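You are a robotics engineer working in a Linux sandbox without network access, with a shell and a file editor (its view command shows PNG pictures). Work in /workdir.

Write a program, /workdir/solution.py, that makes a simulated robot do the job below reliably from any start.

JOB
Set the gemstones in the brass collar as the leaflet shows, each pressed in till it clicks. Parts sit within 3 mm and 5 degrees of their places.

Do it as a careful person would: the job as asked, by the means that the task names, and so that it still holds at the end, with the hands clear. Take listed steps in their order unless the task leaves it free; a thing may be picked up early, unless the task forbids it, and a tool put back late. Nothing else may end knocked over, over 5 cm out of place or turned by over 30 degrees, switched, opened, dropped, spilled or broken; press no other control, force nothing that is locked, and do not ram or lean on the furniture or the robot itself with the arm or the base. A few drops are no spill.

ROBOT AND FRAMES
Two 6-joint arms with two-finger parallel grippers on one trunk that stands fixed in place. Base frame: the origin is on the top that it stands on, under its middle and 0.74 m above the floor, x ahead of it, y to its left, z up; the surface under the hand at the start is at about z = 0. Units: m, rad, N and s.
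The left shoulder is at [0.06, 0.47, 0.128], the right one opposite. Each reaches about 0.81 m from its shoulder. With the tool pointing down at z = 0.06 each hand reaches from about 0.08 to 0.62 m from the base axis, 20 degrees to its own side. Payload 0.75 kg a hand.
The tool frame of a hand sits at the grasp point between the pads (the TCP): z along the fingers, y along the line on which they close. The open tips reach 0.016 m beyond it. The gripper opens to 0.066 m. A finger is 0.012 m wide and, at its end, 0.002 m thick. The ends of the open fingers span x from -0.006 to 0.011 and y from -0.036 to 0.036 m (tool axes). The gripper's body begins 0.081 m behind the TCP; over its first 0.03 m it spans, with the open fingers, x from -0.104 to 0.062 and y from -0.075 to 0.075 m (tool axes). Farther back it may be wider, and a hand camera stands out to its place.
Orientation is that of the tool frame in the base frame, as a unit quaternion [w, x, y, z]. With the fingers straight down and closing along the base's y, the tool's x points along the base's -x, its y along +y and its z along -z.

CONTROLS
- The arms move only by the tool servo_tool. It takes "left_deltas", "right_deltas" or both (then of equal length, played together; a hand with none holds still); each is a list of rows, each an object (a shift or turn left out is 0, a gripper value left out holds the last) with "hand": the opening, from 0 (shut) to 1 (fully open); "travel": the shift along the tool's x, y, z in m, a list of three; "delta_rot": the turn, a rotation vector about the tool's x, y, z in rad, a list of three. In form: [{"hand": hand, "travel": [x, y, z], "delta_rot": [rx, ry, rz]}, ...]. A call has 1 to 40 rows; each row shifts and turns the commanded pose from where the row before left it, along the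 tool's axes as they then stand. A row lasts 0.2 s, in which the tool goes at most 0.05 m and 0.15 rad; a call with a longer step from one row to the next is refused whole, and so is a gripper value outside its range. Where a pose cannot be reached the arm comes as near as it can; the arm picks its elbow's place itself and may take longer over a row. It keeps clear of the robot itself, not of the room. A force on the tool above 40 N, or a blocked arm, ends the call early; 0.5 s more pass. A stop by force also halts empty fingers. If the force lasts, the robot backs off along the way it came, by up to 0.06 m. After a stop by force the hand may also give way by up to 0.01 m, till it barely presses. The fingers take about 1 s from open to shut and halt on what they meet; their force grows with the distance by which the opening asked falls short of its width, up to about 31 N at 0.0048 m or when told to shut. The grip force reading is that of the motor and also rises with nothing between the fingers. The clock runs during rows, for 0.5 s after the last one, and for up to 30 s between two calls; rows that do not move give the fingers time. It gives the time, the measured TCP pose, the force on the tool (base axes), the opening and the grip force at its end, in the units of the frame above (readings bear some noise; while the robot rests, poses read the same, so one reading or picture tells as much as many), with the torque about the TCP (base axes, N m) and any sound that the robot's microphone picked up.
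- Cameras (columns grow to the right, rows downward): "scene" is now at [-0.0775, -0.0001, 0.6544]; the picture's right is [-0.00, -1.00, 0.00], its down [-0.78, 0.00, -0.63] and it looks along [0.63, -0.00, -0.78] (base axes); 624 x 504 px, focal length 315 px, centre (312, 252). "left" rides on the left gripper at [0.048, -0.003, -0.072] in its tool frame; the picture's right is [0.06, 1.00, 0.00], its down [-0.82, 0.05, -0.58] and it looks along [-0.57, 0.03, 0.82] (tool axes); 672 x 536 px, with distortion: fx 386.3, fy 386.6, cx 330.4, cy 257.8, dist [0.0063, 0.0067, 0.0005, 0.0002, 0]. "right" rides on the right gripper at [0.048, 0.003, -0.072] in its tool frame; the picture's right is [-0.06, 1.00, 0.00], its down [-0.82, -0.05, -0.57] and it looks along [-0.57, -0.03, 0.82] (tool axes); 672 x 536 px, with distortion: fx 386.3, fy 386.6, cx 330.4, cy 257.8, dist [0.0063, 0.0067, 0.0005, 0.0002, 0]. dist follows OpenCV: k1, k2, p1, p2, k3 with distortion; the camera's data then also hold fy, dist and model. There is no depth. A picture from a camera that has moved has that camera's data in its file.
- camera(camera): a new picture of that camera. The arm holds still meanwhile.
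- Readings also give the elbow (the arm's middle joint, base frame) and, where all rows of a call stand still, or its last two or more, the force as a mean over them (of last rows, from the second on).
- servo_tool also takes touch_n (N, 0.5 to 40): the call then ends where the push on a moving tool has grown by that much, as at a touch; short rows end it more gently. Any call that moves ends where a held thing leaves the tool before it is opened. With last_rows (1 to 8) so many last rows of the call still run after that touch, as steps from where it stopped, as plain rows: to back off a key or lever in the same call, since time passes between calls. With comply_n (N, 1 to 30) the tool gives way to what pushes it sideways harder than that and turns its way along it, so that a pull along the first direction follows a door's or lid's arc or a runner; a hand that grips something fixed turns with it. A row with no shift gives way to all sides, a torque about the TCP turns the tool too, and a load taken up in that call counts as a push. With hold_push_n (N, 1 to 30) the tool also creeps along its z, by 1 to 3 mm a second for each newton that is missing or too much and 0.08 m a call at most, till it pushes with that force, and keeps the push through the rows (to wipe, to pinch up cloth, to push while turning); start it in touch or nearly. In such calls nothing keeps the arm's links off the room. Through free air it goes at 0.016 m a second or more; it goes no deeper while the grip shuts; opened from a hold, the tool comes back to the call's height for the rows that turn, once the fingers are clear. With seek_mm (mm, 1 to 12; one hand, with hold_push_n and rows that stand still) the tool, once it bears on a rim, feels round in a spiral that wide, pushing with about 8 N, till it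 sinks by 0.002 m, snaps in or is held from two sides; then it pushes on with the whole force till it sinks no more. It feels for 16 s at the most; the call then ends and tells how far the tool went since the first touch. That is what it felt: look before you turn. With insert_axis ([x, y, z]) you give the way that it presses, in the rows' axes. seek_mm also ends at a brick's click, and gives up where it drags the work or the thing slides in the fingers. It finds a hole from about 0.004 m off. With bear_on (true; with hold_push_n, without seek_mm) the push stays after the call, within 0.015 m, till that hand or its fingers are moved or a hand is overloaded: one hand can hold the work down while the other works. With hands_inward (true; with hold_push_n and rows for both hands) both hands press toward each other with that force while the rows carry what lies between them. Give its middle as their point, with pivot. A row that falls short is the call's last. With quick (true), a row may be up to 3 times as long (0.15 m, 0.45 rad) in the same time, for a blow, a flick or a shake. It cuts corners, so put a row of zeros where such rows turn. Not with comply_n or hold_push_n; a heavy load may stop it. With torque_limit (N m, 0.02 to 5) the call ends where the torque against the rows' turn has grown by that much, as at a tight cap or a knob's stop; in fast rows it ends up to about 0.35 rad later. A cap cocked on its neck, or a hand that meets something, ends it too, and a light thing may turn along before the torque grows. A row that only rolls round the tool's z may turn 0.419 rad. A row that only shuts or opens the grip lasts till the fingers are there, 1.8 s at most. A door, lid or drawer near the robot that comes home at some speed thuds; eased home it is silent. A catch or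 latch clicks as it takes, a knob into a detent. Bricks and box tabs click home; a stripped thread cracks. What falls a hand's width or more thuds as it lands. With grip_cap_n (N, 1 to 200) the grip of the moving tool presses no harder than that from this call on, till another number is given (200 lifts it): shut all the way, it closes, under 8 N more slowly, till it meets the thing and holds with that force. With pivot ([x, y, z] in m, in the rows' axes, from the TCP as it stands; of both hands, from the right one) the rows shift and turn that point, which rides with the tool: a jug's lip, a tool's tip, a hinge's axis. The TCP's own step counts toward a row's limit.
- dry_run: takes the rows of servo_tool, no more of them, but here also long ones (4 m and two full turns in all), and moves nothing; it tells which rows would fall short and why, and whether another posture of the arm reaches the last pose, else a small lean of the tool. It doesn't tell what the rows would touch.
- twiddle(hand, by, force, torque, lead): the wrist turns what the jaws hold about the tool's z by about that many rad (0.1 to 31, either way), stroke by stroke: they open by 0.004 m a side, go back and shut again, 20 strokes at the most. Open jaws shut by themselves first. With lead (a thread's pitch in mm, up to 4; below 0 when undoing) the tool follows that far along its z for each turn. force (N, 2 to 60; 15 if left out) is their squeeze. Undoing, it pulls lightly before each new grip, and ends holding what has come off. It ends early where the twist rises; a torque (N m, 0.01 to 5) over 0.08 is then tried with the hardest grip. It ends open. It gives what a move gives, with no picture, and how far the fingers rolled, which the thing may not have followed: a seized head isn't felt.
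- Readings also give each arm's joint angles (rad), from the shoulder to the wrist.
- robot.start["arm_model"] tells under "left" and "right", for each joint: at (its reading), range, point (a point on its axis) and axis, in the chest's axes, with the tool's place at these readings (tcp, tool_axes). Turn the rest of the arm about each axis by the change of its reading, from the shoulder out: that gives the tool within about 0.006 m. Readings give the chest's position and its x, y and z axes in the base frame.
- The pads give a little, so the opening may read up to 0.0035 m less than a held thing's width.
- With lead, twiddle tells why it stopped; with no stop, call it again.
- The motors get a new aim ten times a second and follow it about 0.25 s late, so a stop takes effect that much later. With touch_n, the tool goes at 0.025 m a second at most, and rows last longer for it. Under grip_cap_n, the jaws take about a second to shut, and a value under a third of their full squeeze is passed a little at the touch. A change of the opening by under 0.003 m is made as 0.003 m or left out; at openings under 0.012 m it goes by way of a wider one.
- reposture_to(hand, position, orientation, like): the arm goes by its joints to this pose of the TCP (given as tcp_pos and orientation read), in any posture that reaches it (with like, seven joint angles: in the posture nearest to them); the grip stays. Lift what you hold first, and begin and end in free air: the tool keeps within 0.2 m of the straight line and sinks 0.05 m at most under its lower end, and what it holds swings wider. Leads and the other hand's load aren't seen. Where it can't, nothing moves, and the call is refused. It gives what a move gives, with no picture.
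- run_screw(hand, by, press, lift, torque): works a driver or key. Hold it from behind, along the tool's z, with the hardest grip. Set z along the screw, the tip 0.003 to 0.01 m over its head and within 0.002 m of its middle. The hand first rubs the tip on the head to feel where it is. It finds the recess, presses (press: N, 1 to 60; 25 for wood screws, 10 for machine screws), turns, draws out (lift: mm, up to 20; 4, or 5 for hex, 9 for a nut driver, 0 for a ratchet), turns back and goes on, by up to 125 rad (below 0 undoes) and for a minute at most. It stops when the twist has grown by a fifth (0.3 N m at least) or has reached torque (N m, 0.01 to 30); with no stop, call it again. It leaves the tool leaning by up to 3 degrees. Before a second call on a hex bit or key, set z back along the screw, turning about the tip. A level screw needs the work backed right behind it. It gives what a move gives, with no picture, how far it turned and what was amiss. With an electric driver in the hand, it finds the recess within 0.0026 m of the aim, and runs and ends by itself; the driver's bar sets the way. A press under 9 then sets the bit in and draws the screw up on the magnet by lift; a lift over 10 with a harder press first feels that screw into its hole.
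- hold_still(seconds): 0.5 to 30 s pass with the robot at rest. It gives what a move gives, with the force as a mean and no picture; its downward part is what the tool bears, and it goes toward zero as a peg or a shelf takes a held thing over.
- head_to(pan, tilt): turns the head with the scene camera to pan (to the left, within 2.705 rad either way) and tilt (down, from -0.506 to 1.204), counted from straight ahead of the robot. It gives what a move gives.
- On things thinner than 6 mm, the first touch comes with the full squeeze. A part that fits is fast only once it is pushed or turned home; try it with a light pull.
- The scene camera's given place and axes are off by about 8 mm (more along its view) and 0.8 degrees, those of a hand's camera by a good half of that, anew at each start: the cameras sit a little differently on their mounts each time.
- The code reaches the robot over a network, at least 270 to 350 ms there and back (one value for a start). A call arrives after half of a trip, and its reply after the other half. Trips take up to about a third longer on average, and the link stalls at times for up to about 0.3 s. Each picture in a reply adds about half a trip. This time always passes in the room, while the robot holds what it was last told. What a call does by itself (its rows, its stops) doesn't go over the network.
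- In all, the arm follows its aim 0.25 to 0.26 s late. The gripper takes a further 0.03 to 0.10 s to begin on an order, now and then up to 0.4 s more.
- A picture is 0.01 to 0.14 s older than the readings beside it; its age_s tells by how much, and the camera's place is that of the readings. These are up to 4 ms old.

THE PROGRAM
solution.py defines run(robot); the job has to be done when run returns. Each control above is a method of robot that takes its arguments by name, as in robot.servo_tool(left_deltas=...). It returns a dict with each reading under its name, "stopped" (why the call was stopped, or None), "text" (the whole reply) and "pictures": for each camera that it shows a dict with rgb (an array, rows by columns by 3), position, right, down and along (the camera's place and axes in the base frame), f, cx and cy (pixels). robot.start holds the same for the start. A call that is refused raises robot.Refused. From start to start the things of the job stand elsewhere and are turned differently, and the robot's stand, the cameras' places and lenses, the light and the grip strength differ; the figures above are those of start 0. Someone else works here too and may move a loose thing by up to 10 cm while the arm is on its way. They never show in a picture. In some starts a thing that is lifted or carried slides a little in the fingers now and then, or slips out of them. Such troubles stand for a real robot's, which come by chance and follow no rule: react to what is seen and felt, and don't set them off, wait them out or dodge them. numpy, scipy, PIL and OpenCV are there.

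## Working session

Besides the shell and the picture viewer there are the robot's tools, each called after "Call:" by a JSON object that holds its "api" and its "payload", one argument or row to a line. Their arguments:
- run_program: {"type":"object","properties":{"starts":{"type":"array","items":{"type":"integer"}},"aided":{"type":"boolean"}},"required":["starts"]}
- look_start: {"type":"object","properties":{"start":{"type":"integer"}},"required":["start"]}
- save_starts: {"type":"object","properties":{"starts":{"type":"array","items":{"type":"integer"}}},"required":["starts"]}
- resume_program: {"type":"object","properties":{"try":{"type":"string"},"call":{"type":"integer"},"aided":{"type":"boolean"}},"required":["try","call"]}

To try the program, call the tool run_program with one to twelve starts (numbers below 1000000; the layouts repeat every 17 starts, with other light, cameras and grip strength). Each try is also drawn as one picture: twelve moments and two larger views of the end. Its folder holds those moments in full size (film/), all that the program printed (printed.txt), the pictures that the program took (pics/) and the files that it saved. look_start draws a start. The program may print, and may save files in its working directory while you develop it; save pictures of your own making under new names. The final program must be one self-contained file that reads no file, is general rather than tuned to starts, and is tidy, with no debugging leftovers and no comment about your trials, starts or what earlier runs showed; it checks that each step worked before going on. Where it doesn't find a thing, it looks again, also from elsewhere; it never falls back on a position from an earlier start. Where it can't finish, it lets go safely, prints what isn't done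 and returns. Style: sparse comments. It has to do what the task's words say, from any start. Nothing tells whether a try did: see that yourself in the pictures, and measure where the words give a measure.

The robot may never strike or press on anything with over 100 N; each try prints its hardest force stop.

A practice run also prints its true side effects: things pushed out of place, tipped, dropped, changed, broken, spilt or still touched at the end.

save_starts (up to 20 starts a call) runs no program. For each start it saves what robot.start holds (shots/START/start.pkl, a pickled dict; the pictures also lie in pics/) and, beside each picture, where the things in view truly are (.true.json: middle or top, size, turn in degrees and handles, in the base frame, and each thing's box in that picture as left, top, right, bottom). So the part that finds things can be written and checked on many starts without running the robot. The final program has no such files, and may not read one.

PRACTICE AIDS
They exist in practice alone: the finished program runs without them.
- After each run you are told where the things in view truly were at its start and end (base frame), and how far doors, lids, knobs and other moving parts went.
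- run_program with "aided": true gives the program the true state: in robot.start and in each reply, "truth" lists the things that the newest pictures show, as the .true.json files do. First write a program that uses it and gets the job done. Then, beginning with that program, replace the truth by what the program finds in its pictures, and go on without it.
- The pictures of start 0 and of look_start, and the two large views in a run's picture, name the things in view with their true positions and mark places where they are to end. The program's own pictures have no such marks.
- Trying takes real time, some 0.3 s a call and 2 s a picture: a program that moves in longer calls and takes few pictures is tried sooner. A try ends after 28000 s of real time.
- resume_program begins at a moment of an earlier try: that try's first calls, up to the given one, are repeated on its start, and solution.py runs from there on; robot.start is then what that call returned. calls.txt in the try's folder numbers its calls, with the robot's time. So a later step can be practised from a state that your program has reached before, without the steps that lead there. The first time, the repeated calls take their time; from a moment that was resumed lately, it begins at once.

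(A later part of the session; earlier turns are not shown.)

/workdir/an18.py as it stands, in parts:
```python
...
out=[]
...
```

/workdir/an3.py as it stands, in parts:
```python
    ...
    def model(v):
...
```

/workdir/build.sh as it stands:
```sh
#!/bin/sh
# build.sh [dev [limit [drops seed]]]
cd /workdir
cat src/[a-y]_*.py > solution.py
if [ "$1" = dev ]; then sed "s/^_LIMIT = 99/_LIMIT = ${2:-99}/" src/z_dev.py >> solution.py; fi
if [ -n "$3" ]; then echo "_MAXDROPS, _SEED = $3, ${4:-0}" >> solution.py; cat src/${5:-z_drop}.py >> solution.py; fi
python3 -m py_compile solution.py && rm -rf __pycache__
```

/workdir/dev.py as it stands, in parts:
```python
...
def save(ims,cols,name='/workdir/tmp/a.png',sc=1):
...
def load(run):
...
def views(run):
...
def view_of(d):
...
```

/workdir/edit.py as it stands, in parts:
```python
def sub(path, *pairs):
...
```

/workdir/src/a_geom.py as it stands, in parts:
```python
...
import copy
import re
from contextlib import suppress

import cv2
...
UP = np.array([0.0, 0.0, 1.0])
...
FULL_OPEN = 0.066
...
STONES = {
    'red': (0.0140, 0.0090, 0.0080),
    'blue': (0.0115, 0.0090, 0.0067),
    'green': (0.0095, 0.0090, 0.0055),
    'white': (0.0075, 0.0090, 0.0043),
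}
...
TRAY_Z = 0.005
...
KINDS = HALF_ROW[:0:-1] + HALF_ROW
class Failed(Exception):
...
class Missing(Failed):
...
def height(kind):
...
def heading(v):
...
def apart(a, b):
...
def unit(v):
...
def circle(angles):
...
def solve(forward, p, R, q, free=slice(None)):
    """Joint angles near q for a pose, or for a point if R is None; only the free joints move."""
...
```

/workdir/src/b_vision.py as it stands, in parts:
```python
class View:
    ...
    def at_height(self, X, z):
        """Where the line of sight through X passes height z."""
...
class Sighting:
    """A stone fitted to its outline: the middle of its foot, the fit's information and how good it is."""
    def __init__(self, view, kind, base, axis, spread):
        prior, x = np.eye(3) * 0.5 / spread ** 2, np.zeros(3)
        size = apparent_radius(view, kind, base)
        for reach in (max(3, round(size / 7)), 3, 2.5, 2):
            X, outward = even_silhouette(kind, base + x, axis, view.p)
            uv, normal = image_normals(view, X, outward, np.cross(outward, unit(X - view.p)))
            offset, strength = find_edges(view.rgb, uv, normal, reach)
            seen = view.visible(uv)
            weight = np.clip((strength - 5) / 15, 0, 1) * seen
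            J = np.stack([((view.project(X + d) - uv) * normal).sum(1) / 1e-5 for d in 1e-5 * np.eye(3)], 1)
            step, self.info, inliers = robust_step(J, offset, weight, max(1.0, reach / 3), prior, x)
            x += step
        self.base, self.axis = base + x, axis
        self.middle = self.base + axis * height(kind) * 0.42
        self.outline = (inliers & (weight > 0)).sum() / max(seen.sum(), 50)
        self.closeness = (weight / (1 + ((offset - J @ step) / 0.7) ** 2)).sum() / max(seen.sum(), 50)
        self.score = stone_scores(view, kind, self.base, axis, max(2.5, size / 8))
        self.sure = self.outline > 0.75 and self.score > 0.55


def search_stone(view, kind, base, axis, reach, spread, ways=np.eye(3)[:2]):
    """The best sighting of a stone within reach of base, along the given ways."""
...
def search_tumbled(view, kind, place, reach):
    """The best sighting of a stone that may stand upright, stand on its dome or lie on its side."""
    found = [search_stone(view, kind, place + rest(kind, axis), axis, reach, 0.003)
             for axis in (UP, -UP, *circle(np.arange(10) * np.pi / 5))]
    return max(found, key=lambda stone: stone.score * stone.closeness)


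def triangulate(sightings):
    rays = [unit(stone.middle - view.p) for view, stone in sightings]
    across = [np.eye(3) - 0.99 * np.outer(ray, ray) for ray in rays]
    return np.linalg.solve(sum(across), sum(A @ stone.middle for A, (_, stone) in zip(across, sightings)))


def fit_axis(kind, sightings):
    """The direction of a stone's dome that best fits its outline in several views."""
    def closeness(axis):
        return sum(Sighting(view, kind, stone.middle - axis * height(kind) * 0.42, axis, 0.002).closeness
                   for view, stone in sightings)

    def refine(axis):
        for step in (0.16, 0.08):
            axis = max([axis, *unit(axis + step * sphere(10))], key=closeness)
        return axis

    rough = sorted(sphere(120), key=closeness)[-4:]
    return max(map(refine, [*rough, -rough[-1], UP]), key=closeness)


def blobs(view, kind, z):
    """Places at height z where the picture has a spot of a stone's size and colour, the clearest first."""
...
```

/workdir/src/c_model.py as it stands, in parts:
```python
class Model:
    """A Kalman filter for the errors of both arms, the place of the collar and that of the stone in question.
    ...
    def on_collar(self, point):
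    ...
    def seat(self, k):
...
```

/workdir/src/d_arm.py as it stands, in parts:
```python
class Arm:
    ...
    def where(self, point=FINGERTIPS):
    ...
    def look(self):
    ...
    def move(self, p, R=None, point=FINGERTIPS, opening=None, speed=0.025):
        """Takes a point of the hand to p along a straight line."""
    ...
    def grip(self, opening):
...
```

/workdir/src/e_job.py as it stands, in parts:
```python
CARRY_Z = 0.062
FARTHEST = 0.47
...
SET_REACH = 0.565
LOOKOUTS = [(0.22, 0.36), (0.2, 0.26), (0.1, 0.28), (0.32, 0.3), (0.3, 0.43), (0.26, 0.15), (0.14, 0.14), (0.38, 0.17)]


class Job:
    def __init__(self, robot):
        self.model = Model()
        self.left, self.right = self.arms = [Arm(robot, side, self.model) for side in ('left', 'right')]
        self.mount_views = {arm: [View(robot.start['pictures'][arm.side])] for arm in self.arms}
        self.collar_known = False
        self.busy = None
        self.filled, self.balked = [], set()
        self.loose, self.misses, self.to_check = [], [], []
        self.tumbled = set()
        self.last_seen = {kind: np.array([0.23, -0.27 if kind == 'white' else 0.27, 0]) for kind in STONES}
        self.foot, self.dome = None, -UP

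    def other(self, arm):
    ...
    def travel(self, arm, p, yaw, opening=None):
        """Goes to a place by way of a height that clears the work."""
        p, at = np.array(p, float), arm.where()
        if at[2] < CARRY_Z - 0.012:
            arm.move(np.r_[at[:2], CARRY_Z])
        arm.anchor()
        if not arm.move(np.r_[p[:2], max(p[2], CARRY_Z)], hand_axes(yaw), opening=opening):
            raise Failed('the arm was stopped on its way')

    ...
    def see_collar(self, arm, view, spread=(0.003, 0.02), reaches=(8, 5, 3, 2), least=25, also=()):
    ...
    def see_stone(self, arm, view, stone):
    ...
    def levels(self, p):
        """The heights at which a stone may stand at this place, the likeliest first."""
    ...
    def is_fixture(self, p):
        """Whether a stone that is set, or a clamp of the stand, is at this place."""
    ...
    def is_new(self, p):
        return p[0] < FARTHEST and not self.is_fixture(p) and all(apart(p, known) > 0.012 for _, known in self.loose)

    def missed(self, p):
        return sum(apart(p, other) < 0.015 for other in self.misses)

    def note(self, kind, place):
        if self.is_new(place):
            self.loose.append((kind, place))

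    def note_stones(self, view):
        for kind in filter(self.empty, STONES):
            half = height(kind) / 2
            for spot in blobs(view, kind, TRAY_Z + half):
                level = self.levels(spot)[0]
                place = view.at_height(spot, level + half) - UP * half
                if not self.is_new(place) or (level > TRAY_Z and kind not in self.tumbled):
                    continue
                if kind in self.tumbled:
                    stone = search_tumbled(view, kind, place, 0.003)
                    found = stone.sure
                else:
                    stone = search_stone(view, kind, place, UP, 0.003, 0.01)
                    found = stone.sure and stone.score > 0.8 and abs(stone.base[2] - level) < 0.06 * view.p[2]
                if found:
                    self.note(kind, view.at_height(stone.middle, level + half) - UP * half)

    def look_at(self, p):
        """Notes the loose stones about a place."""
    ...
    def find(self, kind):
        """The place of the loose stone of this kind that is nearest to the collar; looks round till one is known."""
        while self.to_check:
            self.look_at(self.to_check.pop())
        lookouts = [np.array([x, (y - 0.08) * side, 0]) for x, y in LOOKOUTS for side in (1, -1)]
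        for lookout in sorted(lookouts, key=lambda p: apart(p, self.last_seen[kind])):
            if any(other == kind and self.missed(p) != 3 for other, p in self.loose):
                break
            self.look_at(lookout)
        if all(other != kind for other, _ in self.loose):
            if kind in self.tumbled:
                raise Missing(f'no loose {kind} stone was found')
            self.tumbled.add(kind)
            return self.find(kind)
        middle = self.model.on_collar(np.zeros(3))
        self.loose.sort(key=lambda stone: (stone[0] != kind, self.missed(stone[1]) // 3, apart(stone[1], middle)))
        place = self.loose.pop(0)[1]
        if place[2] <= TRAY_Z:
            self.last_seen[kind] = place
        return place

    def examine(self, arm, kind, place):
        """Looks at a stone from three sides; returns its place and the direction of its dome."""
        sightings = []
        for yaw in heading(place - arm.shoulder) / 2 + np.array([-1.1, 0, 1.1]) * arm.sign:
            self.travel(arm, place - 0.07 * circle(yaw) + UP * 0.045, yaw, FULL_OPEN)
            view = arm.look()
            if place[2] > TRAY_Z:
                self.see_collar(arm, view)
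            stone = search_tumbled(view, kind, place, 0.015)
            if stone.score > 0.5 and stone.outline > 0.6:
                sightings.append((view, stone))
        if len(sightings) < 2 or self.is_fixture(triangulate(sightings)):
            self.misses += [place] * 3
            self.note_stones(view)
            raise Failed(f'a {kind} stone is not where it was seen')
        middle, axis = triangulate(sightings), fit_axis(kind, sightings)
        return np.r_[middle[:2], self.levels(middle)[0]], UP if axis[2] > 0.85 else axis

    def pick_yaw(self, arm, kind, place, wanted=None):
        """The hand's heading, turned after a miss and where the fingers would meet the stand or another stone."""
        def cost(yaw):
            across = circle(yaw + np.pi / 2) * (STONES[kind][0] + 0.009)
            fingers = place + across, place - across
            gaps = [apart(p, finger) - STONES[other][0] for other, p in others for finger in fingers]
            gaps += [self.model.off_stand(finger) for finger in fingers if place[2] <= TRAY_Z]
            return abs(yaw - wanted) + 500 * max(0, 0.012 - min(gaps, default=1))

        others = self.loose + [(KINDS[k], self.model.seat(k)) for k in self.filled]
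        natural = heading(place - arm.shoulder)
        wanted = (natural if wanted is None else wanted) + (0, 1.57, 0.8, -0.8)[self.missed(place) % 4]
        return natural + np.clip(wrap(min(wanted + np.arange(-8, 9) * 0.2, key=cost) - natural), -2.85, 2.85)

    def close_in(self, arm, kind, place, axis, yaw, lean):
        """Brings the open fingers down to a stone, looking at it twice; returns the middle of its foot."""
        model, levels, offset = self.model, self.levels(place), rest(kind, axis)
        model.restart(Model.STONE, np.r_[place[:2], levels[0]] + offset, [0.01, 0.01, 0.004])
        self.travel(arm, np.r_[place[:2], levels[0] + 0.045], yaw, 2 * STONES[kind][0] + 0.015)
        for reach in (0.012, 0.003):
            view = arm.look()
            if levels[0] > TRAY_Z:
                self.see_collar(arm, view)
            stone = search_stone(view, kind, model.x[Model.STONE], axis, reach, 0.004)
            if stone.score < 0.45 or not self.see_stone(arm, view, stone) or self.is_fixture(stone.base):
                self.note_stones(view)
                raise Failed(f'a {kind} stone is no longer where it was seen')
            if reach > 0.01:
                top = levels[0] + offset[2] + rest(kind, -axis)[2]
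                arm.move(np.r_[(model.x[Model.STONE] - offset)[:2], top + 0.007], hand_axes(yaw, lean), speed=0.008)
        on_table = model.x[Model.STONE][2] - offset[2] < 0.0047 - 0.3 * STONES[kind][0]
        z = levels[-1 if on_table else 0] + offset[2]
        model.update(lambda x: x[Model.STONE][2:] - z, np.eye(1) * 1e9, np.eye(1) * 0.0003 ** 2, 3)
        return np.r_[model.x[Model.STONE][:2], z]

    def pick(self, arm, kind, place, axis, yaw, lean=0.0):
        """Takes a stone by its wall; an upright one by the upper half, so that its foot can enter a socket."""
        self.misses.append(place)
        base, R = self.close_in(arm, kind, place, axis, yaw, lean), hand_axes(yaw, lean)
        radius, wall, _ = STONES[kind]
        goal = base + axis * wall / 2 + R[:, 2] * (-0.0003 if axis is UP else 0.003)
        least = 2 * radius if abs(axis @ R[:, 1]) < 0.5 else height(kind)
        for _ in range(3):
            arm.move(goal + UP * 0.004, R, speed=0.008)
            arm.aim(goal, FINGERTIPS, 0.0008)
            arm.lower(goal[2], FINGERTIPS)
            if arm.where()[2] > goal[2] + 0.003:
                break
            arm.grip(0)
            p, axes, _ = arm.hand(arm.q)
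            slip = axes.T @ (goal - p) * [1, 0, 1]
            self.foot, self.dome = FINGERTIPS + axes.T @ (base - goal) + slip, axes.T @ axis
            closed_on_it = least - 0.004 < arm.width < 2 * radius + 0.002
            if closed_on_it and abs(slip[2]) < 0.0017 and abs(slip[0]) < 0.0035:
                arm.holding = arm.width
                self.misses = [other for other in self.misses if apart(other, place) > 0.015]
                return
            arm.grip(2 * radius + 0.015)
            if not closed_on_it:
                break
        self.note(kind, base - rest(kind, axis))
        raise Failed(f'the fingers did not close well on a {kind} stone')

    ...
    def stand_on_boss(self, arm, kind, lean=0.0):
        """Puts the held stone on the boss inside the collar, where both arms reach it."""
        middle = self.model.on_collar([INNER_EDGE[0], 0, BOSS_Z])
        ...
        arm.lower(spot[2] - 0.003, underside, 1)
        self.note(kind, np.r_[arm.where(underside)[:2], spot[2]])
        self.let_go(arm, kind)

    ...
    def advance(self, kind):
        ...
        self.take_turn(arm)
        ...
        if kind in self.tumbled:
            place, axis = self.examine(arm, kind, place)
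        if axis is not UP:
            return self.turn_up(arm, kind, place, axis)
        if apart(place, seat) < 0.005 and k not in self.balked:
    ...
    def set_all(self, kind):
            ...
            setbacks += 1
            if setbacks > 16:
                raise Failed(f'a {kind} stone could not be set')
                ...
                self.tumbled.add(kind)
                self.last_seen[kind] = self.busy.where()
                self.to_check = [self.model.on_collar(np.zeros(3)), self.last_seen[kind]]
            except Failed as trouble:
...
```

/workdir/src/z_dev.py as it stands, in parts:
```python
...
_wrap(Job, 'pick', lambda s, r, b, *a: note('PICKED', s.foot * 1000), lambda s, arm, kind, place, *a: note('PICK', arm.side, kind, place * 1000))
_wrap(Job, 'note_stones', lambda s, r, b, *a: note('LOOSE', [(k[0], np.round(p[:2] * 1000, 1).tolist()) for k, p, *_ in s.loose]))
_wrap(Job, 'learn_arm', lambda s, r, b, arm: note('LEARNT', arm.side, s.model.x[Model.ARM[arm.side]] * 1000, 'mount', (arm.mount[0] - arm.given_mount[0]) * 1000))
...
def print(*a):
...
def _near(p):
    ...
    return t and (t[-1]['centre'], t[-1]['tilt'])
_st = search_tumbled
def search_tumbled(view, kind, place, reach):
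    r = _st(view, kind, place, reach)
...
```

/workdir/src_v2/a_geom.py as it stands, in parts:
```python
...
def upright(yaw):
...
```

```bash
cd /workdir && cat > an26.py <<'EOF'
from dev import *
from multiprocessing import Pool
kind=sys.argv[1]
def one(d):
    v=view_of(d);out=[]
    j=Job.__new__(Job);j.model=Model();j.model.x[30:34]=d['collar'];j.filled=d['filled'];j.loose=[];j.misses=[]
    if v.p[2]<0.2 or np.abs(d['collar']).sum()==0: return out
    half=height(kind)/2
    for spot in blobs(v,kind,TRAY_Z+half):
        level=j.levels(spot)[0];place=v.at_height(spot,level+half)-UP*half
        if not j.is_new(place): continue
        s=search_tumbled(v,kind,place,0.003)
        p=v.at_height(s.middle,level+half)
        t=[x for x in d['truth'] if x['name'].startswith(kind) and apart(x['centre'],p)<0.014]
        if s.sure or t: out.append((d['n'],t[0]['tilt'] if t else -1,level*1000,s.score,s.outline,s.closeness,p[0]*1000,p[1]*1000,(s.middle[2]-level-half)/v.p[2],apart(p,v.p)/v.p[2]))
    return out
if __name__=='__main__':
    R=[]
    for run in sys.argv[2:]:
        V=[d for d in views(run) if d.get('truth')]
        with Pool(8) as P: R+=[r for o in P.map(one,V) for r in o]
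    R=np.array(R);np.save('tmp/r26.npy',R)
    q=R[:,3]*R[:,5];T=R[:,1]>=0
    print('true',T.sum(),np.percentile(q[T],[0,5,10,25,50,75]).round(2));print('junk',(~T).sum(),np.percentile(q[~T],[25,50,75,90,95,100]).round(2))
    print('true, not plain');print(R[T&((R[:,1]>5)|(R[:,2]>6))].round(2)[:40])
    print('best junk');print(R[~T][np.argsort(-q[~T])[:20]].round(2))
EOF
nproc; time OMP_NUM_THREADS=1 OPENBLAS_NUM_THREADS=1 python3 an26.py white 021_start29 021_start25 020_start29
```

```text
2
true 348 [0.03 0.33 0.4  0.69 0.81 0.87]
junk 392 [0.34 0.4  0.46 0.49 0.52 0.59]
true, not plain
[[1092.     90.      5.      0.99    0.86    0.55  253.46 -175.22   -0.04    0.15]
 [1092.      0.     23.24    0.71    0.68    0.45  283.98  -67.12   -0.      0.53]
 [1092.      0.     23.24    0.82    0.64    0.41  337.05  -76.74    0.01    0.55]
 [1092.      0.     23.24    0.9     0.67    0.41  248.56  -23.02    0.      0.7 ]
 [1092.      0.     23.24    0.64    0.67    0.39  352.23  -74.89    0.      0.58]
 [1095.      0.     23.24    0.11    0.43    0.25  254.31  -19.94   -0.      0.39]
 [1335.      0.     23.19    0.72    0.64    0.42  283.06  -66.98    0.      0.51]
 [1335.      0.     23.19    0.8     0.67    0.47  248.1   -22.82   -0.      0.69]
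 [1338.      0.     23.19    0.91    0.62    0.41  335.17   74.06   -0.      0.66]
 [1401.      0.     23.19    0.68    0.79    0.46  281.06  -65.73    0.01    0.45]
 [1401.      0.     23.19    0.83    0.71    0.49  247.71  -23.57    0.      0.6 ]
 [1447.      0.     23.19    0.58    0.93    0.62  263.39  -14.59    0.01    1.21]
 [1455.      0.     23.19    0.81    0.61    0.42  335.99  -78.03   -0.01    0.49]
 [1455.      0.     23.19    0.29    0.68    0.49  338.27   74.47    0.01    1.04]
 [1465.      0.     23.19    0.65    0.85    0.51  281.39  -65.9     0.      0.46]
 [1465.      0.     23.19    0.92    0.65    0.4   248.01  -23.31   -0.      0.6 ]]
best junk
[[1360.     -1.     23.29    0.94    0.89    0.63  359.17  -61.27    0.      1.06]
 [1070.     -1.     23.29    0.94    0.95    0.63  359.5   -61.8     0.      1.06]
 [ 689.     -1.     23.11    0.91    0.92    0.64  359.15  -61.76    0.      1.06]
 [ 841.     -1.     23.2     0.93    0.88    0.61  359.3   -61.64    0.      1.04]
 [ 765.     -1.     23.17    0.93    0.86    0.61  359.08  -61.8     0.      1.05]
 [1363.     -1.     23.29    0.93    0.82    0.61  330.63  -82.56   -0.      0.94]
 [1268.     -1.     23.29    0.94    0.9     0.6   277.85  -48.87    0.01    1.  ]
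 [ 617.     -1.     22.93    0.91    0.82    0.6   331.22  -82.74   -0.      0.94]
 [ 768.     -1.     23.17    0.93    0.81    0.59  330.85  -82.82    0.      0.94]
 [ 988.     -1.      5.      0.9     0.79    0.6   249.28  135.93    0.      1.22]
 [ 774.     -1.     23.17    0.87    0.83    0.62  329.61  -82.45    0.      1.23]
 [ 698.     -1.     23.11    0.87    0.85    0.61  329.38  -83.03   -0.      1.23]
 [ 920.     -1.     23.26    0.92    0.76    0.58  296.76  -50.98   -0.      1.06]
 [1279.     -1.      5.      0.95    0.78    0.56  248.84  139.27    0.      1.2 ]
 [ 844.     -1.     23.2     0.92    0.82    0.57  330.66  -82.52   -0.      0.93]
 [ 768.     -1.     23.17    0.92    0.78    0.57  296.95  -51.22   -0.      1.06]
 [ 614.     -1.     18.      0.96    0.86    0.55  343.96  -93.09    0.01    0.93]
 [ 991.     -1.     23.28    0.87    0.78    0.6   280.8   -39.68    0.01    0.71]
 [1230.     -1.     18.      0.96    0.85    0.54  344.76  -92.15    0.      0.93]
 [1165.     -1.     18.      0.97    0.8     0.54  343.89  -92.61    0.01    0.92]]
real	5m39.089s
user	10m30.580s
sys	0m3.532s
```

```bash
cd /workdir && python3 - <<'EOF'
import numpy as np
np.set_printoptions(suppress=True,linewidth=200)
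R=np.load('tmp/r26.npy');q=R[:,3]*R[:,5];T=R[:,1]>=0
for lo,hi in((0,.5),(.5,.7),(.7,.9),(.9,2)):
    m=(R[:,9]>=lo)&(R[:,9]<hi)
    print(lo,hi,'true',(T&m).sum(),np.percentile(q[T&m&(R[:,2]<6)],[0,5,25,50]).round(2),'junk',(~T&m).sum(),np.percentile(q[~T&m],[25,50,90,100]).round(2), 'low junk',(~T&m&(R[:,2]<6)).sum())
m=~T&(R[:,9]<.7)
print(np.c_[R[m],q[m]][np.argsort(-q[m])[:40]].round(2))
EOF
```

```text
0 0.5 true 148 [0.39 0.46 0.82 0.85] junk 21 [0.34 0.39 0.47 0.48] low junk 1
0.5 0.7 true 107 [0.04 0.05 0.73 0.79] junk 58 [0.32 0.36 0.46 0.51] low junk 2
0.7 0.9 true 54 [0.28 0.38 0.66 0.8 ] junk 45 [0.35 0.4  0.47 0.53] low junk 4
0.9 2 true 39 [0.52 0.55 0.64 0.67] junk 268 [0.35 0.41 0.5  0.59] low junk 41
[[1227.     -1.     23.29    0.92    0.81    0.55  281.68  -40.79    0.01    0.7     0.51]
 [ 838.     -1.     23.2     0.92    0.8     0.54  282.35  -41.12    0.      0.7     0.49]
 [ 762.     -1.     23.17    0.91    0.82    0.54  282.41  -41.08    0.01    0.7     0.49]
 [  24.     -1.     21.75    0.77    0.93    0.63  364.62   81.21    0.05    0.49    0.48]
 [1227.     -1.     23.29    0.93    0.81    0.5   358.7   -73.14   -0.01    0.49    0.47]
 [ 889.     -1.     23.39    0.89    0.78    0.53  279.28   74.25    0.      0.67    0.47]
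 [  24.     -1.     21.76    0.76    0.89    0.61  364.6    81.68    0.06    0.49    0.47]
 [1338.     -1.     23.19    0.89    0.76    0.52  281.5    74.94    0.      0.67    0.46]
 [1292.     -1.     23.29    0.93    0.79    0.5   359.04  -72.75   -0.      0.49    0.46]
 [ 686.     -1.     23.11    0.9     0.82    0.51  281.3   -41.64    0.01    0.7     0.46]
 [ 749.     -1.     23.17    0.92    0.81    0.49  358.82  -57.6     0.01    0.61    0.45]
 [1067.     -1.     23.29    0.94    0.88    0.48  359.61  -73.24   -0.01    0.5     0.45]
 [ 978.     -1.     23.28    0.89    0.76    0.49  359.06  -57.99    0.01    0.6     0.44]
 [1344.     -1.     23.29    0.83    0.76    0.51  357.11  -57.23    0.01    0.6     0.43]
 [1338.     -1.     23.19    0.87    0.81    0.48  297.47   57.54   -0.      0.6     0.42]
 [ 901.     -1.     23.26    0.84    0.76    0.5   357.33  -57.53    0.      0.61    0.42]
 [ 686.     -1.     23.11    0.84    0.79    0.5   359.35  -73.09   -0.01    0.5     0.42]
 [1455.     -1.     23.19    0.83    0.83    0.5   355.92  -72.8    -0.      0.49    0.42]
 [ 802.     -1.     23.2     0.71    0.84    0.58  364.79   83.53    0.01    0.58    0.42]
 [ 673.     -1.     23.11    0.83    0.83    0.49  358.87  -57.44    0.01    0.61    0.41]
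 [1465.     -1.     18.      0.8     0.81    0.5   306.62  -92.26    0.      0.39    0.4 ]
 [1279.     -1.     23.29    0.86    0.76    0.46  301.8   -72.97    0.      0.46    0.39]
 [1344.     -1.     23.29    0.83    0.78    0.47  301.98  -72.96    0.01    0.45    0.39]
 [ 914.     -1.     23.26    0.68    0.85    0.57  359.23  -72.94   -0.01    0.49    0.39]
 [1214.     -1.     23.29    0.81    0.76    0.48  358.9   -57.26    0.      0.61    0.38]
 [ 498.     -1.     22.85    0.71    0.77    0.54  364.68   82.99    0.01    0.58    0.38]
 [ 650.     -1.     23.11    0.69    0.76    0.55  364.74   82.25    0.01    0.58    0.38]
 [ 300.     -1.     23.13    0.62    0.78    0.6   298.07   79.45   -0.01    0.58    0.37]
 [  83.     -1.     22.06    0.56    0.89    0.67  365.59   82.46    0.01    0.68    0.37]
 [ 991.     -1.     23.28    0.86    0.76    0.43  334.93  -77.24   -0.01    0.5     0.37]
 [1338.     -1.     23.19    0.83    0.76    0.45  349.63   73.83    0.01    0.67    0.37]
 [1401.     -1.     23.19    0.92    0.79    0.4   257.25  -43.36   -0.01    0.52    0.37]
 [1357.     -1.     23.29    0.65    0.88    0.56  358.93  -72.43   -0.      0.5     0.37]
 [ 501.     -1.     22.85    0.62    0.78    0.59  298.01   80.33    0.      0.58    0.37]
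 [1067.     -1.     23.29    0.82    0.81    0.45  335.35  -77.5    -0.01    0.5     0.37]
 [ 838.     -1.     23.2     0.73    0.81    0.5   304.54  -73.23    0.      0.56    0.37]
 [ 988.     -1.     23.28    0.75    0.8     0.49  247.96  -33.19    0.      0.67    0.36]
 [ 991.     -1.     23.28    0.75    0.78    0.49  359.35  -72.74   -0.      0.5     0.36]
 [ 988.     -1.     23.28    0.75    0.79    0.49  244.31  -21.6    -0.01    0.69    0.36]
 [ 611.     -1.     22.93    0.77    0.76    0.47  304.98  -73.24    0.      0.56    0.36]]
```

```bash
cd /workdir && cp -r src src_v3 && cat edit.py && python3 - <<'EOF'
from edit import sub
sub('src/a_geom.py',
("import re\nfrom contextlib", "import re\nfrom collections import namedtuple\nfrom contextlib"))
sub('src/b_vision.py',
("""        self.sure = self.outline > 0.75 and self.score > 0.55
""","""        self.sure = self.outline > 0.75 and self.score > 0.55
        self.quality = self.score * self.closeness
"""),
("""    return max(found, key=lambda stone: stone.score * stone.closeness)
""","""    return max(found, key=lambda stone: stone.quality)
"""),
("""def triangulate(sightings):
    rays = [unit(stone.middle - view.p) for view, stone in sightings]
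    across = [np.eye(3) - 0.99 * np.outer(ray, ray) for ray in rays]
    return np.linalg.solve(sum(across), sum(A @ stone.middle for A, (_, stone) in zip(across, sightings)))


def fit_axis(kind, sightings):
    \"\"\"The direction of a stone's dome that best fits its outline in several views.\"\"\"
    def closeness(axis):
        return sum(Sighting(view, kind, stone.middle - axis * height(kind) * 0.42, axis, 0.002).closeness
                   for view, stone in sightings)
""","""def triangulate(views, stones):
    \"\"\"The middle of a stone from its sightings in several views, and by how much the lines of sight miss it.\"\"\"
    rays = [unit(stone.middle - view.p) for view, stone in zip(views, stones)]
    across = [np.eye(3) - 0.99 * np.outer(ray, ray) for ray in rays]
    middle = np.linalg.solve(sum(across), sum(A @ stone.middle for A, stone in zip(across, stones)))
    return middle, max(np.linalg.norm(np.cross(middle - view.p, ray)) for view, ray in zip(views, rays))


def fit_axis(kind, views, stones):
    \"\"\"The sightings of a stone, with its dome turned to where it best fits the outlines in all views.\"\"\"
    def turned(axis):
        return [Sighting(view, kind, stone.middle - axis * height(kind) * 0.42, axis, 0.002)
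                for view, stone in zip(views, stones)]

    def closeness(axis):
        return sum(stone.closeness for stone in turned(axis))
"""),
("""    return max(map(refine, [*rough, -rough[-1], UP]), key=closeness)
""","""    return turned(max(map(refine, [*rough, -rough[-1], UP]), key=closeness))
"""))
sub('src/e_job.py',
("""LOOKOUTS = [(0.22, 0.36), (0.2, 0.26), (0.1, 0.28), (0.32, 0.3), (0.3, 0.43), (0.26, 0.15), (0.14, 0.14), (0.38, 0.17)]
""","""LOOKOUTS = [(x, y * side) for side in (1, -1) for x, y in ((0.22, 0.28), (0.2, 0.18), (0.1, 0.2), (0.32, 0.22),
                                                           (0.3, 0.35), (0.26, 0.07), (0.14, 0.06), (0.38, 0.09))]
CLEAR = 0.52

Loose = namedtuple('Loose', 'kind place quality')
"""),
("""        self.loose, self.misses, self.to_check = [], [], []
""","""        self.loose, self.misses = [], []
        self.to_check, self.lookouts = [], list(LOOKOUTS)
"""),
("""        if at[2] < CARRY_Z - 0.012:
            arm.move(np.r_[at[:2], CARRY_Z])
""","""        if at[2] < CARRY_Z - 0.012 and not arm.move(np.r_[at[:2], CARRY_Z]) and arm.holding:
            arm.grip(arm.width + 0.008)
            raise Failed('what the fingers held did not come up')
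"""),
("""        return p[0] < FARTHEST and not self.is_fixture(p) and all(apart(p, known) > 0.012 for _, known in self.loose)

    def missed(self, p):
        return sum(apart(p, other) < 0.015 for other in self.misses)

    def note(self, kind, place):
        if self.is_new(place):
            self.loose.append((kind, place))
""","""        known = any(apart(p, stone.place) < 0.012 and stone.quality > CLEAR for stone in self.loose)
        return p[0] < FARTHEST and not known and not self.is_fixture(p)

    def missed(self, p):
        return sum(apart(p, other) < 0.015 for other in self.misses)

    def forget_misses(self, p):
        self.misses = [other for other in self.misses if apart(p, other) > 0.015]

    def promise(self, stone):
        return min(stone.quality - 0.15 * self.missed(stone.place), CLEAR)

    def note(self, kind, place, quality=0.9):
        if self.is_new(place):
            rivals = [stone for stone in self.loose if apart(place, stone.place) < 0.012]
            self.loose = [stone for stone in self.loose if apart(place, stone.place) >= 0.012]
            self.loose.append(max([Loose(kind, place, quality), *rivals], key=lambda stone: stone.quality))
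"""),
("""                    stone = search_tumbled(view, kind, place, 0.003)
                    found = stone.sure
                else:
                    stone = search_stone(view, kind, place, UP, 0.003, 0.01)
                    found = stone.sure and stone.score > 0.8 and abs(stone.base[2] - level) < 0.06 * view.p[2]
                if found:
                    self.note(kind, view.at_height(stone.middle, level + half) - UP * half)
""","""                    stone = search_tumbled(view, kind, place, 0.003)
                    quality = stone.quality * min(1, 0.8 * view.p[2] / apart(view.p, place))
                else:
                    stone = search_stone(view, kind, place, UP, 0.003, 0.01)
                    quality = 0.9 * (stone.score > 0.8 and abs(stone.base[2] - level) < 0.06 * view.p[2])
                if stone.sure and quality > 0.25:
                    self.note(kind, view.at_height(stone.middle, level + half) - UP * half, quality)
"""),
("""        \"\"\"The place of the loose stone of this kind that is nearest to the collar; looks round till one is known.\"\"\"
        while self.to_check:
            self.look_at(self.to_check.pop())
        lookouts = [np.array([x, (y - 0.08) * side, 0]) for x, y in LOOKOUTS for side in (1, -1)]
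        for lookout in sorted(lookouts, key=lambda p: apart(p, self.last_seen[kind])):
            if any(other == kind and self.missed(p) != 3 for other, p in self.loose):
                break
            self.look_at(lookout)
        if all(other != kind for other, _ in self.loose):
            if kind in self.tumbled:
                raise Missing(f'no loose {kind} stone was found')
            self.tumbled.add(kind)
            return self.find(kind)
        middle = self.model.on_collar(np.zeros(3))
        self.loose.sort(key=lambda stone: (stone[0] != kind, self.missed(stone[1]) // 3, apart(stone[1], middle)))
        place = self.loose.pop(0)[1]
""","""        \"\"\"The place of the likeliest loose stone of this kind; looks round till one has been seen clearly.\"\"\"
        promise = lambda stone: self.promise(stone) * (stone.kind == kind)
        best = lambda: max(map(promise, self.loose), default=0)
        while self.to_check:
            self.look_at(self.to_check.pop())
        self.lookouts.sort(key=lambda p: apart(p, self.last_seen[kind]))
        while self.lookouts and best() < CLEAR:
            self.look_at(self.lookouts.pop(0))
        if best() <= 0:
            if kind in self.tumbled:
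                raise Missing(f'no loose {kind} stone was found')
            self.tumbled.add(kind)
            self.lookouts = list(LOOKOUTS)
            return self.find(kind)
        middle = self.model.on_collar(np.zeros(3))
        self.loose.sort(key=lambda stone: (-promise(stone), apart(stone.place, middle)))
        place = self.loose.pop(0).place
"""),
("""        sightings = []
        for yaw in heading(place - arm.shoulder) / 2 + np.array([-1.1, 0, 1.1]) * arm.sign:
            self.travel(arm, place - 0.07 * circle(yaw) + UP * 0.045, yaw, FULL_OPEN)
            view = arm.look()
            if place[2] > TRAY_Z:
                self.see_collar(arm, view)
            stone = search_tumbled(view, kind, place, 0.015)
            if stone.score > 0.5 and stone.outline > 0.6:
                sightings.append((view, stone))
        if len(sightings) < 2 or self.is_fixture(triangulate(sightings)):
            self.misses += [place] * 3
            self.note_stones(view)
            raise Failed(f'a {kind} stone is not where it was seen')
        middle, axis = triangulate(sightings), fit_axis(kind, sightings)
        return np.r_[middle[:2], self.levels(middle)[0]], UP if axis[2] > 0.85 else axis
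""","""        views = []
        self.misses += [place] * 2
        for yaw in heading(place - arm.shoulder) + np.array([-0.6, 0.35, 1.3]) * arm.sign:
            self.travel(arm, place - 0.07 * circle(yaw) + UP * 0.045, yaw, FULL_OPEN)
            views.append(arm.look())
            if place[2] > TRAY_Z:
                self.see_collar(arm, views[-1])
        stones = fit_axis(kind, views, [search_tumbled(view, kind, place, 0.015) for view in views])
        middle, miss = triangulate(views, stones)
        if np.mean([stone.quality for stone in stones]) < 0.33 + 50 * miss or self.is_fixture(middle):
            self.note_stones(views[-1])
            raise Failed(f'no {kind} stone is where one seemed to be')
        del self.misses[-2:]
        return np.r_[middle[:2], self.levels(middle)[0]], UP if stones[0].axis[2] > 0.85 else stones[0].axis
"""),
("""            gaps = [apart(p, finger) - STONES[other][0] for other, p in others for finger in fingers]
""","""            gaps = [apart(other.place, finger) - STONES[other.kind][0] for other in others for finger in fingers]
"""),
("""        others = self.loose + [(KINDS[k], self.model.seat(k)) for k in self.filled]
""","""        others = [stone for stone in self.loose if stone.quality > CLEAR]
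        others += [Loose(KINDS[k], self.model.seat(k), 1) for k in self.filled]
"""),
("""            if stone.score < 0.45 or not self.see_stone(arm, view, stone) or self.is_fixture(stone.base):
                self.note_stones(view)
""","""            seen = stone.score > 0.45 and not self.is_fixture(stone.base) and self.see_stone(arm, view, stone)
            # The flat foot of a tipped stone may mirror the lamp at the second look.
            if not seen and (reach > 0.01 or axis is UP):
                self.note_stones(view)
"""),
("""                self.misses = [other for other in self.misses if apart(other, place) > 0.015]
                return
""","""                return self.forget_misses(place)
"""),
("""        self.note(kind, np.r_[arm.where(underside)[:2], spot[2]])
""","""        self.forget_misses(spot)
        self.note(kind, np.r_[arm.where(underside)[:2], spot[2]])
"""),
("""            place, axis = self.examine(arm, kind, place)
""","""            place, axis = self.examine(arm, kind, place)
        self.lookouts = list(LOOKOUTS)
"""),
("setbacks > 16", "setbacks > 30"),
("""                self.last_seen[kind] = self.busy.where()
""","""                self.misses, self.last_seen[kind] = [], self.busy.where()
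"""),
)
EOF
python3 - <<'EOF'
import sys; sys.path.insert(0,'/workdir')
from edit import sub
sub('/workdir/src/z_dev.py',
("[(k[0], np.round(p[:2] * 1000, 1).tolist()) for k, p, *_ in s.loose]","' '.join('%s(%.0f,%.0f)%.2f' % (k[0], p[0] * 1000, p[1] * 1000, q) for k, p, q in s.loose)"),
("_st = search_tumbled\n","""_tr = triangulate
def triangulate(views, stones):
    r = _tr(views, stones)
    note('TRIANG', r[0] * 1000, 'miss', r[1] * 1000, 'quality', np.array([s.quality for s in stones]), 'truth', _near(r[0]))
    return r
_st = search_tumbled
"""))
EOF
cd /workdir && ./build.sh dev 99 13 3 && awk 'length>120' src/[a-y]_*.py
```

```text
def sub(path, *pairs):
    s=open(path).read()
    for a,b in pairs:
        assert s.count(a)==1,(path,a,s.count(a))
        s=s.replace(a,b)
    open(path,'w').write(s)
        """Takes a tipped stone and puts it on the boss with its dome raised, so that it settles a stage nearer upright."""
```

```bash
cd /workdir && python3 - <<'EOF'
from edit import sub
sub('src/e_job.py',("Takes a tipped stone and puts it on the boss with its dome raised, so that it settles a stage nearer upright.","Puts a tipped stone on the boss with its dome raised, so that it settles a stage nearer upright."))
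EOF
./build.sh dev 99 13 3
```

```text
(no output)
```

Call:
{"api": "run_program", "payload": {
  "starts": [25,29,4],
  "aided": true
}}

```text
start 25: the program ran to its end; ended at 3101 s after 1443 calls; force stops 0; side effects: none; picture: runs/022_start25/film.png
truly, at the start (base frame, m): red gemstone middle [0.267, 0.246, 0.014], turned -95.0 degrees; white gemstone middle [0.28, -0.278, 0.012], turned -96.0 degrees; white gemstone middle [0.272, -0.353, 0.012], turned -96.0 degrees; blue gemstone middle [0.32, 0.186, 0.013], turned -95.0 degrees; blue gemstone middle [0.215, 0.303, 0.013], turned -95.0 degrees; white gemstone middle [0.334, -0.296, 0.012], turned -96.0 degrees; white gemstone middle [0.325, -0.37, 0.012], turned -96.0 degrees; green gemstone middle [0.33, 0.292, 0.012], turned -95.0 degrees; green gemstone middle [0.204, 0.197, 0.012], turned -95.0 degrees; white gemstone middle [0.387, -0.313, 0.012], turned -96.0 degrees; white gemstone middle [0.379, -0.387, 0.012], turned -96.0 degrees; green gemstone middle [0.262, 0.19, 0.012], turned -95.0 degrees; green gemstone middle [0.273, 0.301, 0.012], turned -95.0 degrees; brass collar middle [0.313, -0.04, 0.024], turned -90.0 degrees; large stone tray middle [0.267, 0.246, 0.006], turned -95.0 degrees; small stone tray middle [0.329, -0.34, 0.006], turned -96.0 degrees
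truly, at the end (base frame, m): red gemstone middle [0.253, -0.04, 0.03], turned -127.0 degrees; white gemstone middle [0.292, 0.027, 0.028], turned 28.0 degrees; white gemstone middle [0.34, 0.036, 0.028], turned 16.0 degrees; blue gemstone middle [0.272, 0.011, 0.029], turned -176.0 degrees; blue gemstone middle [0.271, -0.091, 0.029], turned 121.0 degrees; white gemstone middle [0.339, -0.117, 0.028], turned 52.0 degrees; white gemstone middle [0.258, -0.068, 0.028], turned -9.0 degrees; green gemstone middle [0.314, -0.116, 0.028], turned -128.0 degrees; green gemstone middle [0.315, 0.035, 0.028], turned 122.0 degrees; white gemstone middle [0.291, -0.108, 0.028], turned 24.0 degrees; white gemstone middle [0.258, -0.012, 0.028], turned -111.0 degrees; green gemstone middle [0.363, 0.028, 0.028], turned 30.0 degrees; green gemstone middle [0.362, -0.109, 0.028], turned -53.0 degrees; large stone tray middle [0.267, 0.246, 0.006], turned -95.0 degrees; small stone tray middle [0.329, -0.34, 0.006], turned -96.0 degrees; brass collar middle [0.313, -0.041, 0.024], turned -90.0 degrees
54 forced drop
142 forced drop
309 forced drop
466 forced drop
563 forced drop
758 forced drop
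909 forced drop
1017 forced drop
1085 forced drop
1237 forced drop
calls 1443 set 13

start 29: the program ran to its end; ended at 3244 s after 1480 calls; force stops 0; side effects: none; picture: runs/022_start29/film.png
truly, at the start (base frame, m): red gemstone middle [0.3, 0.251, 0.014], turned -99.0 degrees; white gemstone middle [0.15, -0.227, 0.012], turned -72.0 degrees; white gemstone middle [0.173, -0.299, 0.012], turned -72.0 degrees; blue gemstone middle [0.35, 0.188, 0.013], turned -99.0 degrees; blue gemstone middle [0.251, 0.311, 0.013], turned -99.0 degrees; white gemstone middle [0.205, -0.221, 0.012], turned -72.0 degrees; white gemstone middle [0.228, -0.292, 0.012], turned -72.0 degrees; green gemstone middle [0.366, 0.293, 0.012], turned -99.0 degrees; green gemstone middle [0.235, 0.205, 0.012], turned -99.0 degrees; white gemstone middle [0.261, -0.215, 0.012], turned -72.0 degrees; white gemstone middle [0.284, -0.286, 0.012], turned -72.0 degrees; green gemstone middle [0.292, 0.195, 0.012], turned -99.0 degrees; green gemstone middle [0.309, 0.305, 0.012], turned -99.0 degrees; brass collar middle [0.313, 0.01, 0.024], turned -90.0 degrees; large stone tray middle [0.3, 0.251, 0.006], turned -99.0 degrees; small stone tray middle [0.219, -0.264, 0.006], turned -72.0 degrees
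truly, at the end (base frame, m): red gemstone middle [0.253, 0.011, 0.03], turned -140.0 degrees; white gemstone middle [0.258, 0.039, 0.028], turned -138.0 degrees; white gemstone middle [0.173, -0.299, 0.012], turned -72.0 degrees; blue gemstone middle [0.272, 0.062, 0.029], turned 177.0 degrees; blue gemstone middle [0.271, -0.04, 0.029], turned -105.0 degrees; white gemstone middle [0.258, -0.017, 0.028], turned -27.0 degrees; white gemstone middle [0.34, 0.087, 0.028], turned 23.0 degrees; green gemstone middle [0.316, 0.086, 0.028], turned 128.0 degrees; green gemstone middle [0.362, -0.058, 0.028], turned 21.0 degrees; white gemstone middle [0.292, -0.057, 0.028], turned 23.0 degrees; white gemstone middle [0.339, -0.066, 0.028], turned 73.0 degrees; green gemstone middle [0.363, 0.079, 0.028], turned 70.0 degrees; green gemstone middle [0.314, -0.065, 0.028], turned -20.0 degrees; small stone tray middle [0.219, -0.264, 0.006], turned -72.0 degrees; large stone tray middle [0.301, 0.249, 0.006], turned -98.0 degrees; brass collar middle [0.313, 0.011, 0.024], turned -90.0 degrees
54 forced drop
143 forced drop
200 forced drop
294 forced drop
319 the fingers did not close well on a green stone
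338 the fingers did not close well on a green stone
358 the fingers did not close well on a green stone
555 forced drop
726 a white stone is no longer where it was seen
741 forced drop
812 forced drop
821 the arm was stopped on its way
897 forced drop
1031 the arm was stopped on its way
1037 the arm was stopped on its way
1107 forced drop
1118 the arm was stopped on its way
1124 the arm was stopped on its way
1180 no white stone is where one seemed to be
1191 no white stone is where one seemed to be
1200 no white stone is where one seemed to be
1328 no white stone is where one seemed to be
1337 no white stone is where one seemed to be
1346 no white stone is where one seemed to be
1355 no white stone is where one seemed to be
1366 no white stone is where one seemed to be
1377 no white stone is where one seemed to be
1386 no white stone is where one seemed to be
1395 no white stone is where one seemed to be
1404 no white stone is where one seemed to be
1413 no white stone is where one seemed to be
1424 no white stone is where one seemed to be
1435 no white stone is where one seemed to be
1444 no white stone is where one seemed to be
1449 the arm was stopped on its way
1458 no white stone is where one seemed to be
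1469 no white stone is where one seemed to be
1478 no white stone is where one seemed to be
1478 no loose white stone was found
1478 not done: 1 white still to be set
calls 1480 set 12

start 4: the program ran to its end; ended at 2796 s after 1302 calls; force stops 0; side effects: none; picture: runs/022_start4/film.png
truly, at the start (base frame, m): red gemstone middle [0.287, 0.266, 0.014], turned -105.0 degrees; white gemstone middle [0.213, -0.277, 0.012], turned -74.0 degrees; white gemstone middle [0.233, -0.349, 0.012], turned -74.0 degrees; blue gemstone middle [0.328, 0.198, 0.013], turned -105.0 degrees; blue gemstone middle [0.244, 0.331, 0.013], turned -105.0 degrees; white gemstone middle [0.268, -0.272, 0.012], turned -74.0 degrees; white gemstone middle [0.289, -0.345, 0.012], turned -74.0 degrees; green gemstone middle [0.356, 0.301, 0.012], turned -105.0 degrees; green gemstone middle [0.216, 0.228, 0.012], turned -105.0 degrees; white gemstone middle [0.324, -0.268, 0.012], turned -74.0 degrees; white gemstone middle [0.345, -0.34, 0.012], turned -74.0 degrees; green gemstone middle [0.272, 0.212, 0.012], turned -105.0 degrees; green gemstone middle [0.301, 0.319, 0.012], turned -105.0 degrees; brass collar middle [0.313, -0.04, 0.024], turned -90.0 degrees; large stone tray middle [0.287, 0.266, 0.006], turned -105.0 degrees; small stone tray middle [0.281, -0.316, 0.006], turned -74.0 degrees
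truly, at the end (base frame, m): red gemstone middle [0.253, -0.039, 0.03], turned -119.0 degrees; white gemstone middle [0.258, -0.067, 0.028], turned 20.0 degrees; white gemstone middle [0.293, 0.028, 0.028], turned 106.0 degrees; blue gemstone middle [0.272, 0.012, 0.029], turned 171.0 degrees; blue gemstone middle [0.271, -0.09, 0.029], turned 29.0 degrees; white gemstone middle [0.292, -0.107, 0.028], turned 30.0 degrees; white gemstone middle [0.258, -0.011, 0.028], turned 11.0 degrees; green gemstone middle [0.363, 0.028, 0.028], turned -85.0 degrees; white gemstone middle [0.339, -0.116, 0.028], turned 156.0 degrees; white gemstone middle [0.34, 0.037, 0.028], turned 37.0 degrees; green gemstone middle [0.316, 0.036, 0.028], turned 65.0 degrees; green gemstone middle [0.315, -0.115, 0.028], turned -3.0 degrees; small stone tray middle [0.281, -0.316, 0.006], turned -74.0 degrees; large stone tray middle [0.287, 0.266, 0.006], turned -105.0 degrees; brass collar middle [0.313, -0.039, 0.024], turned -90.0 degrees; leaflet middle [0.565, 0.289, 0.133], turned -86.0 degrees
54 forced drop
150 forced drop
327 forced drop
402 forced drop
584 forced drop
664 forced drop
765 forced drop
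958 forced drop
1026 forced drop
1215 forced drop
calls 1302 set 13
```

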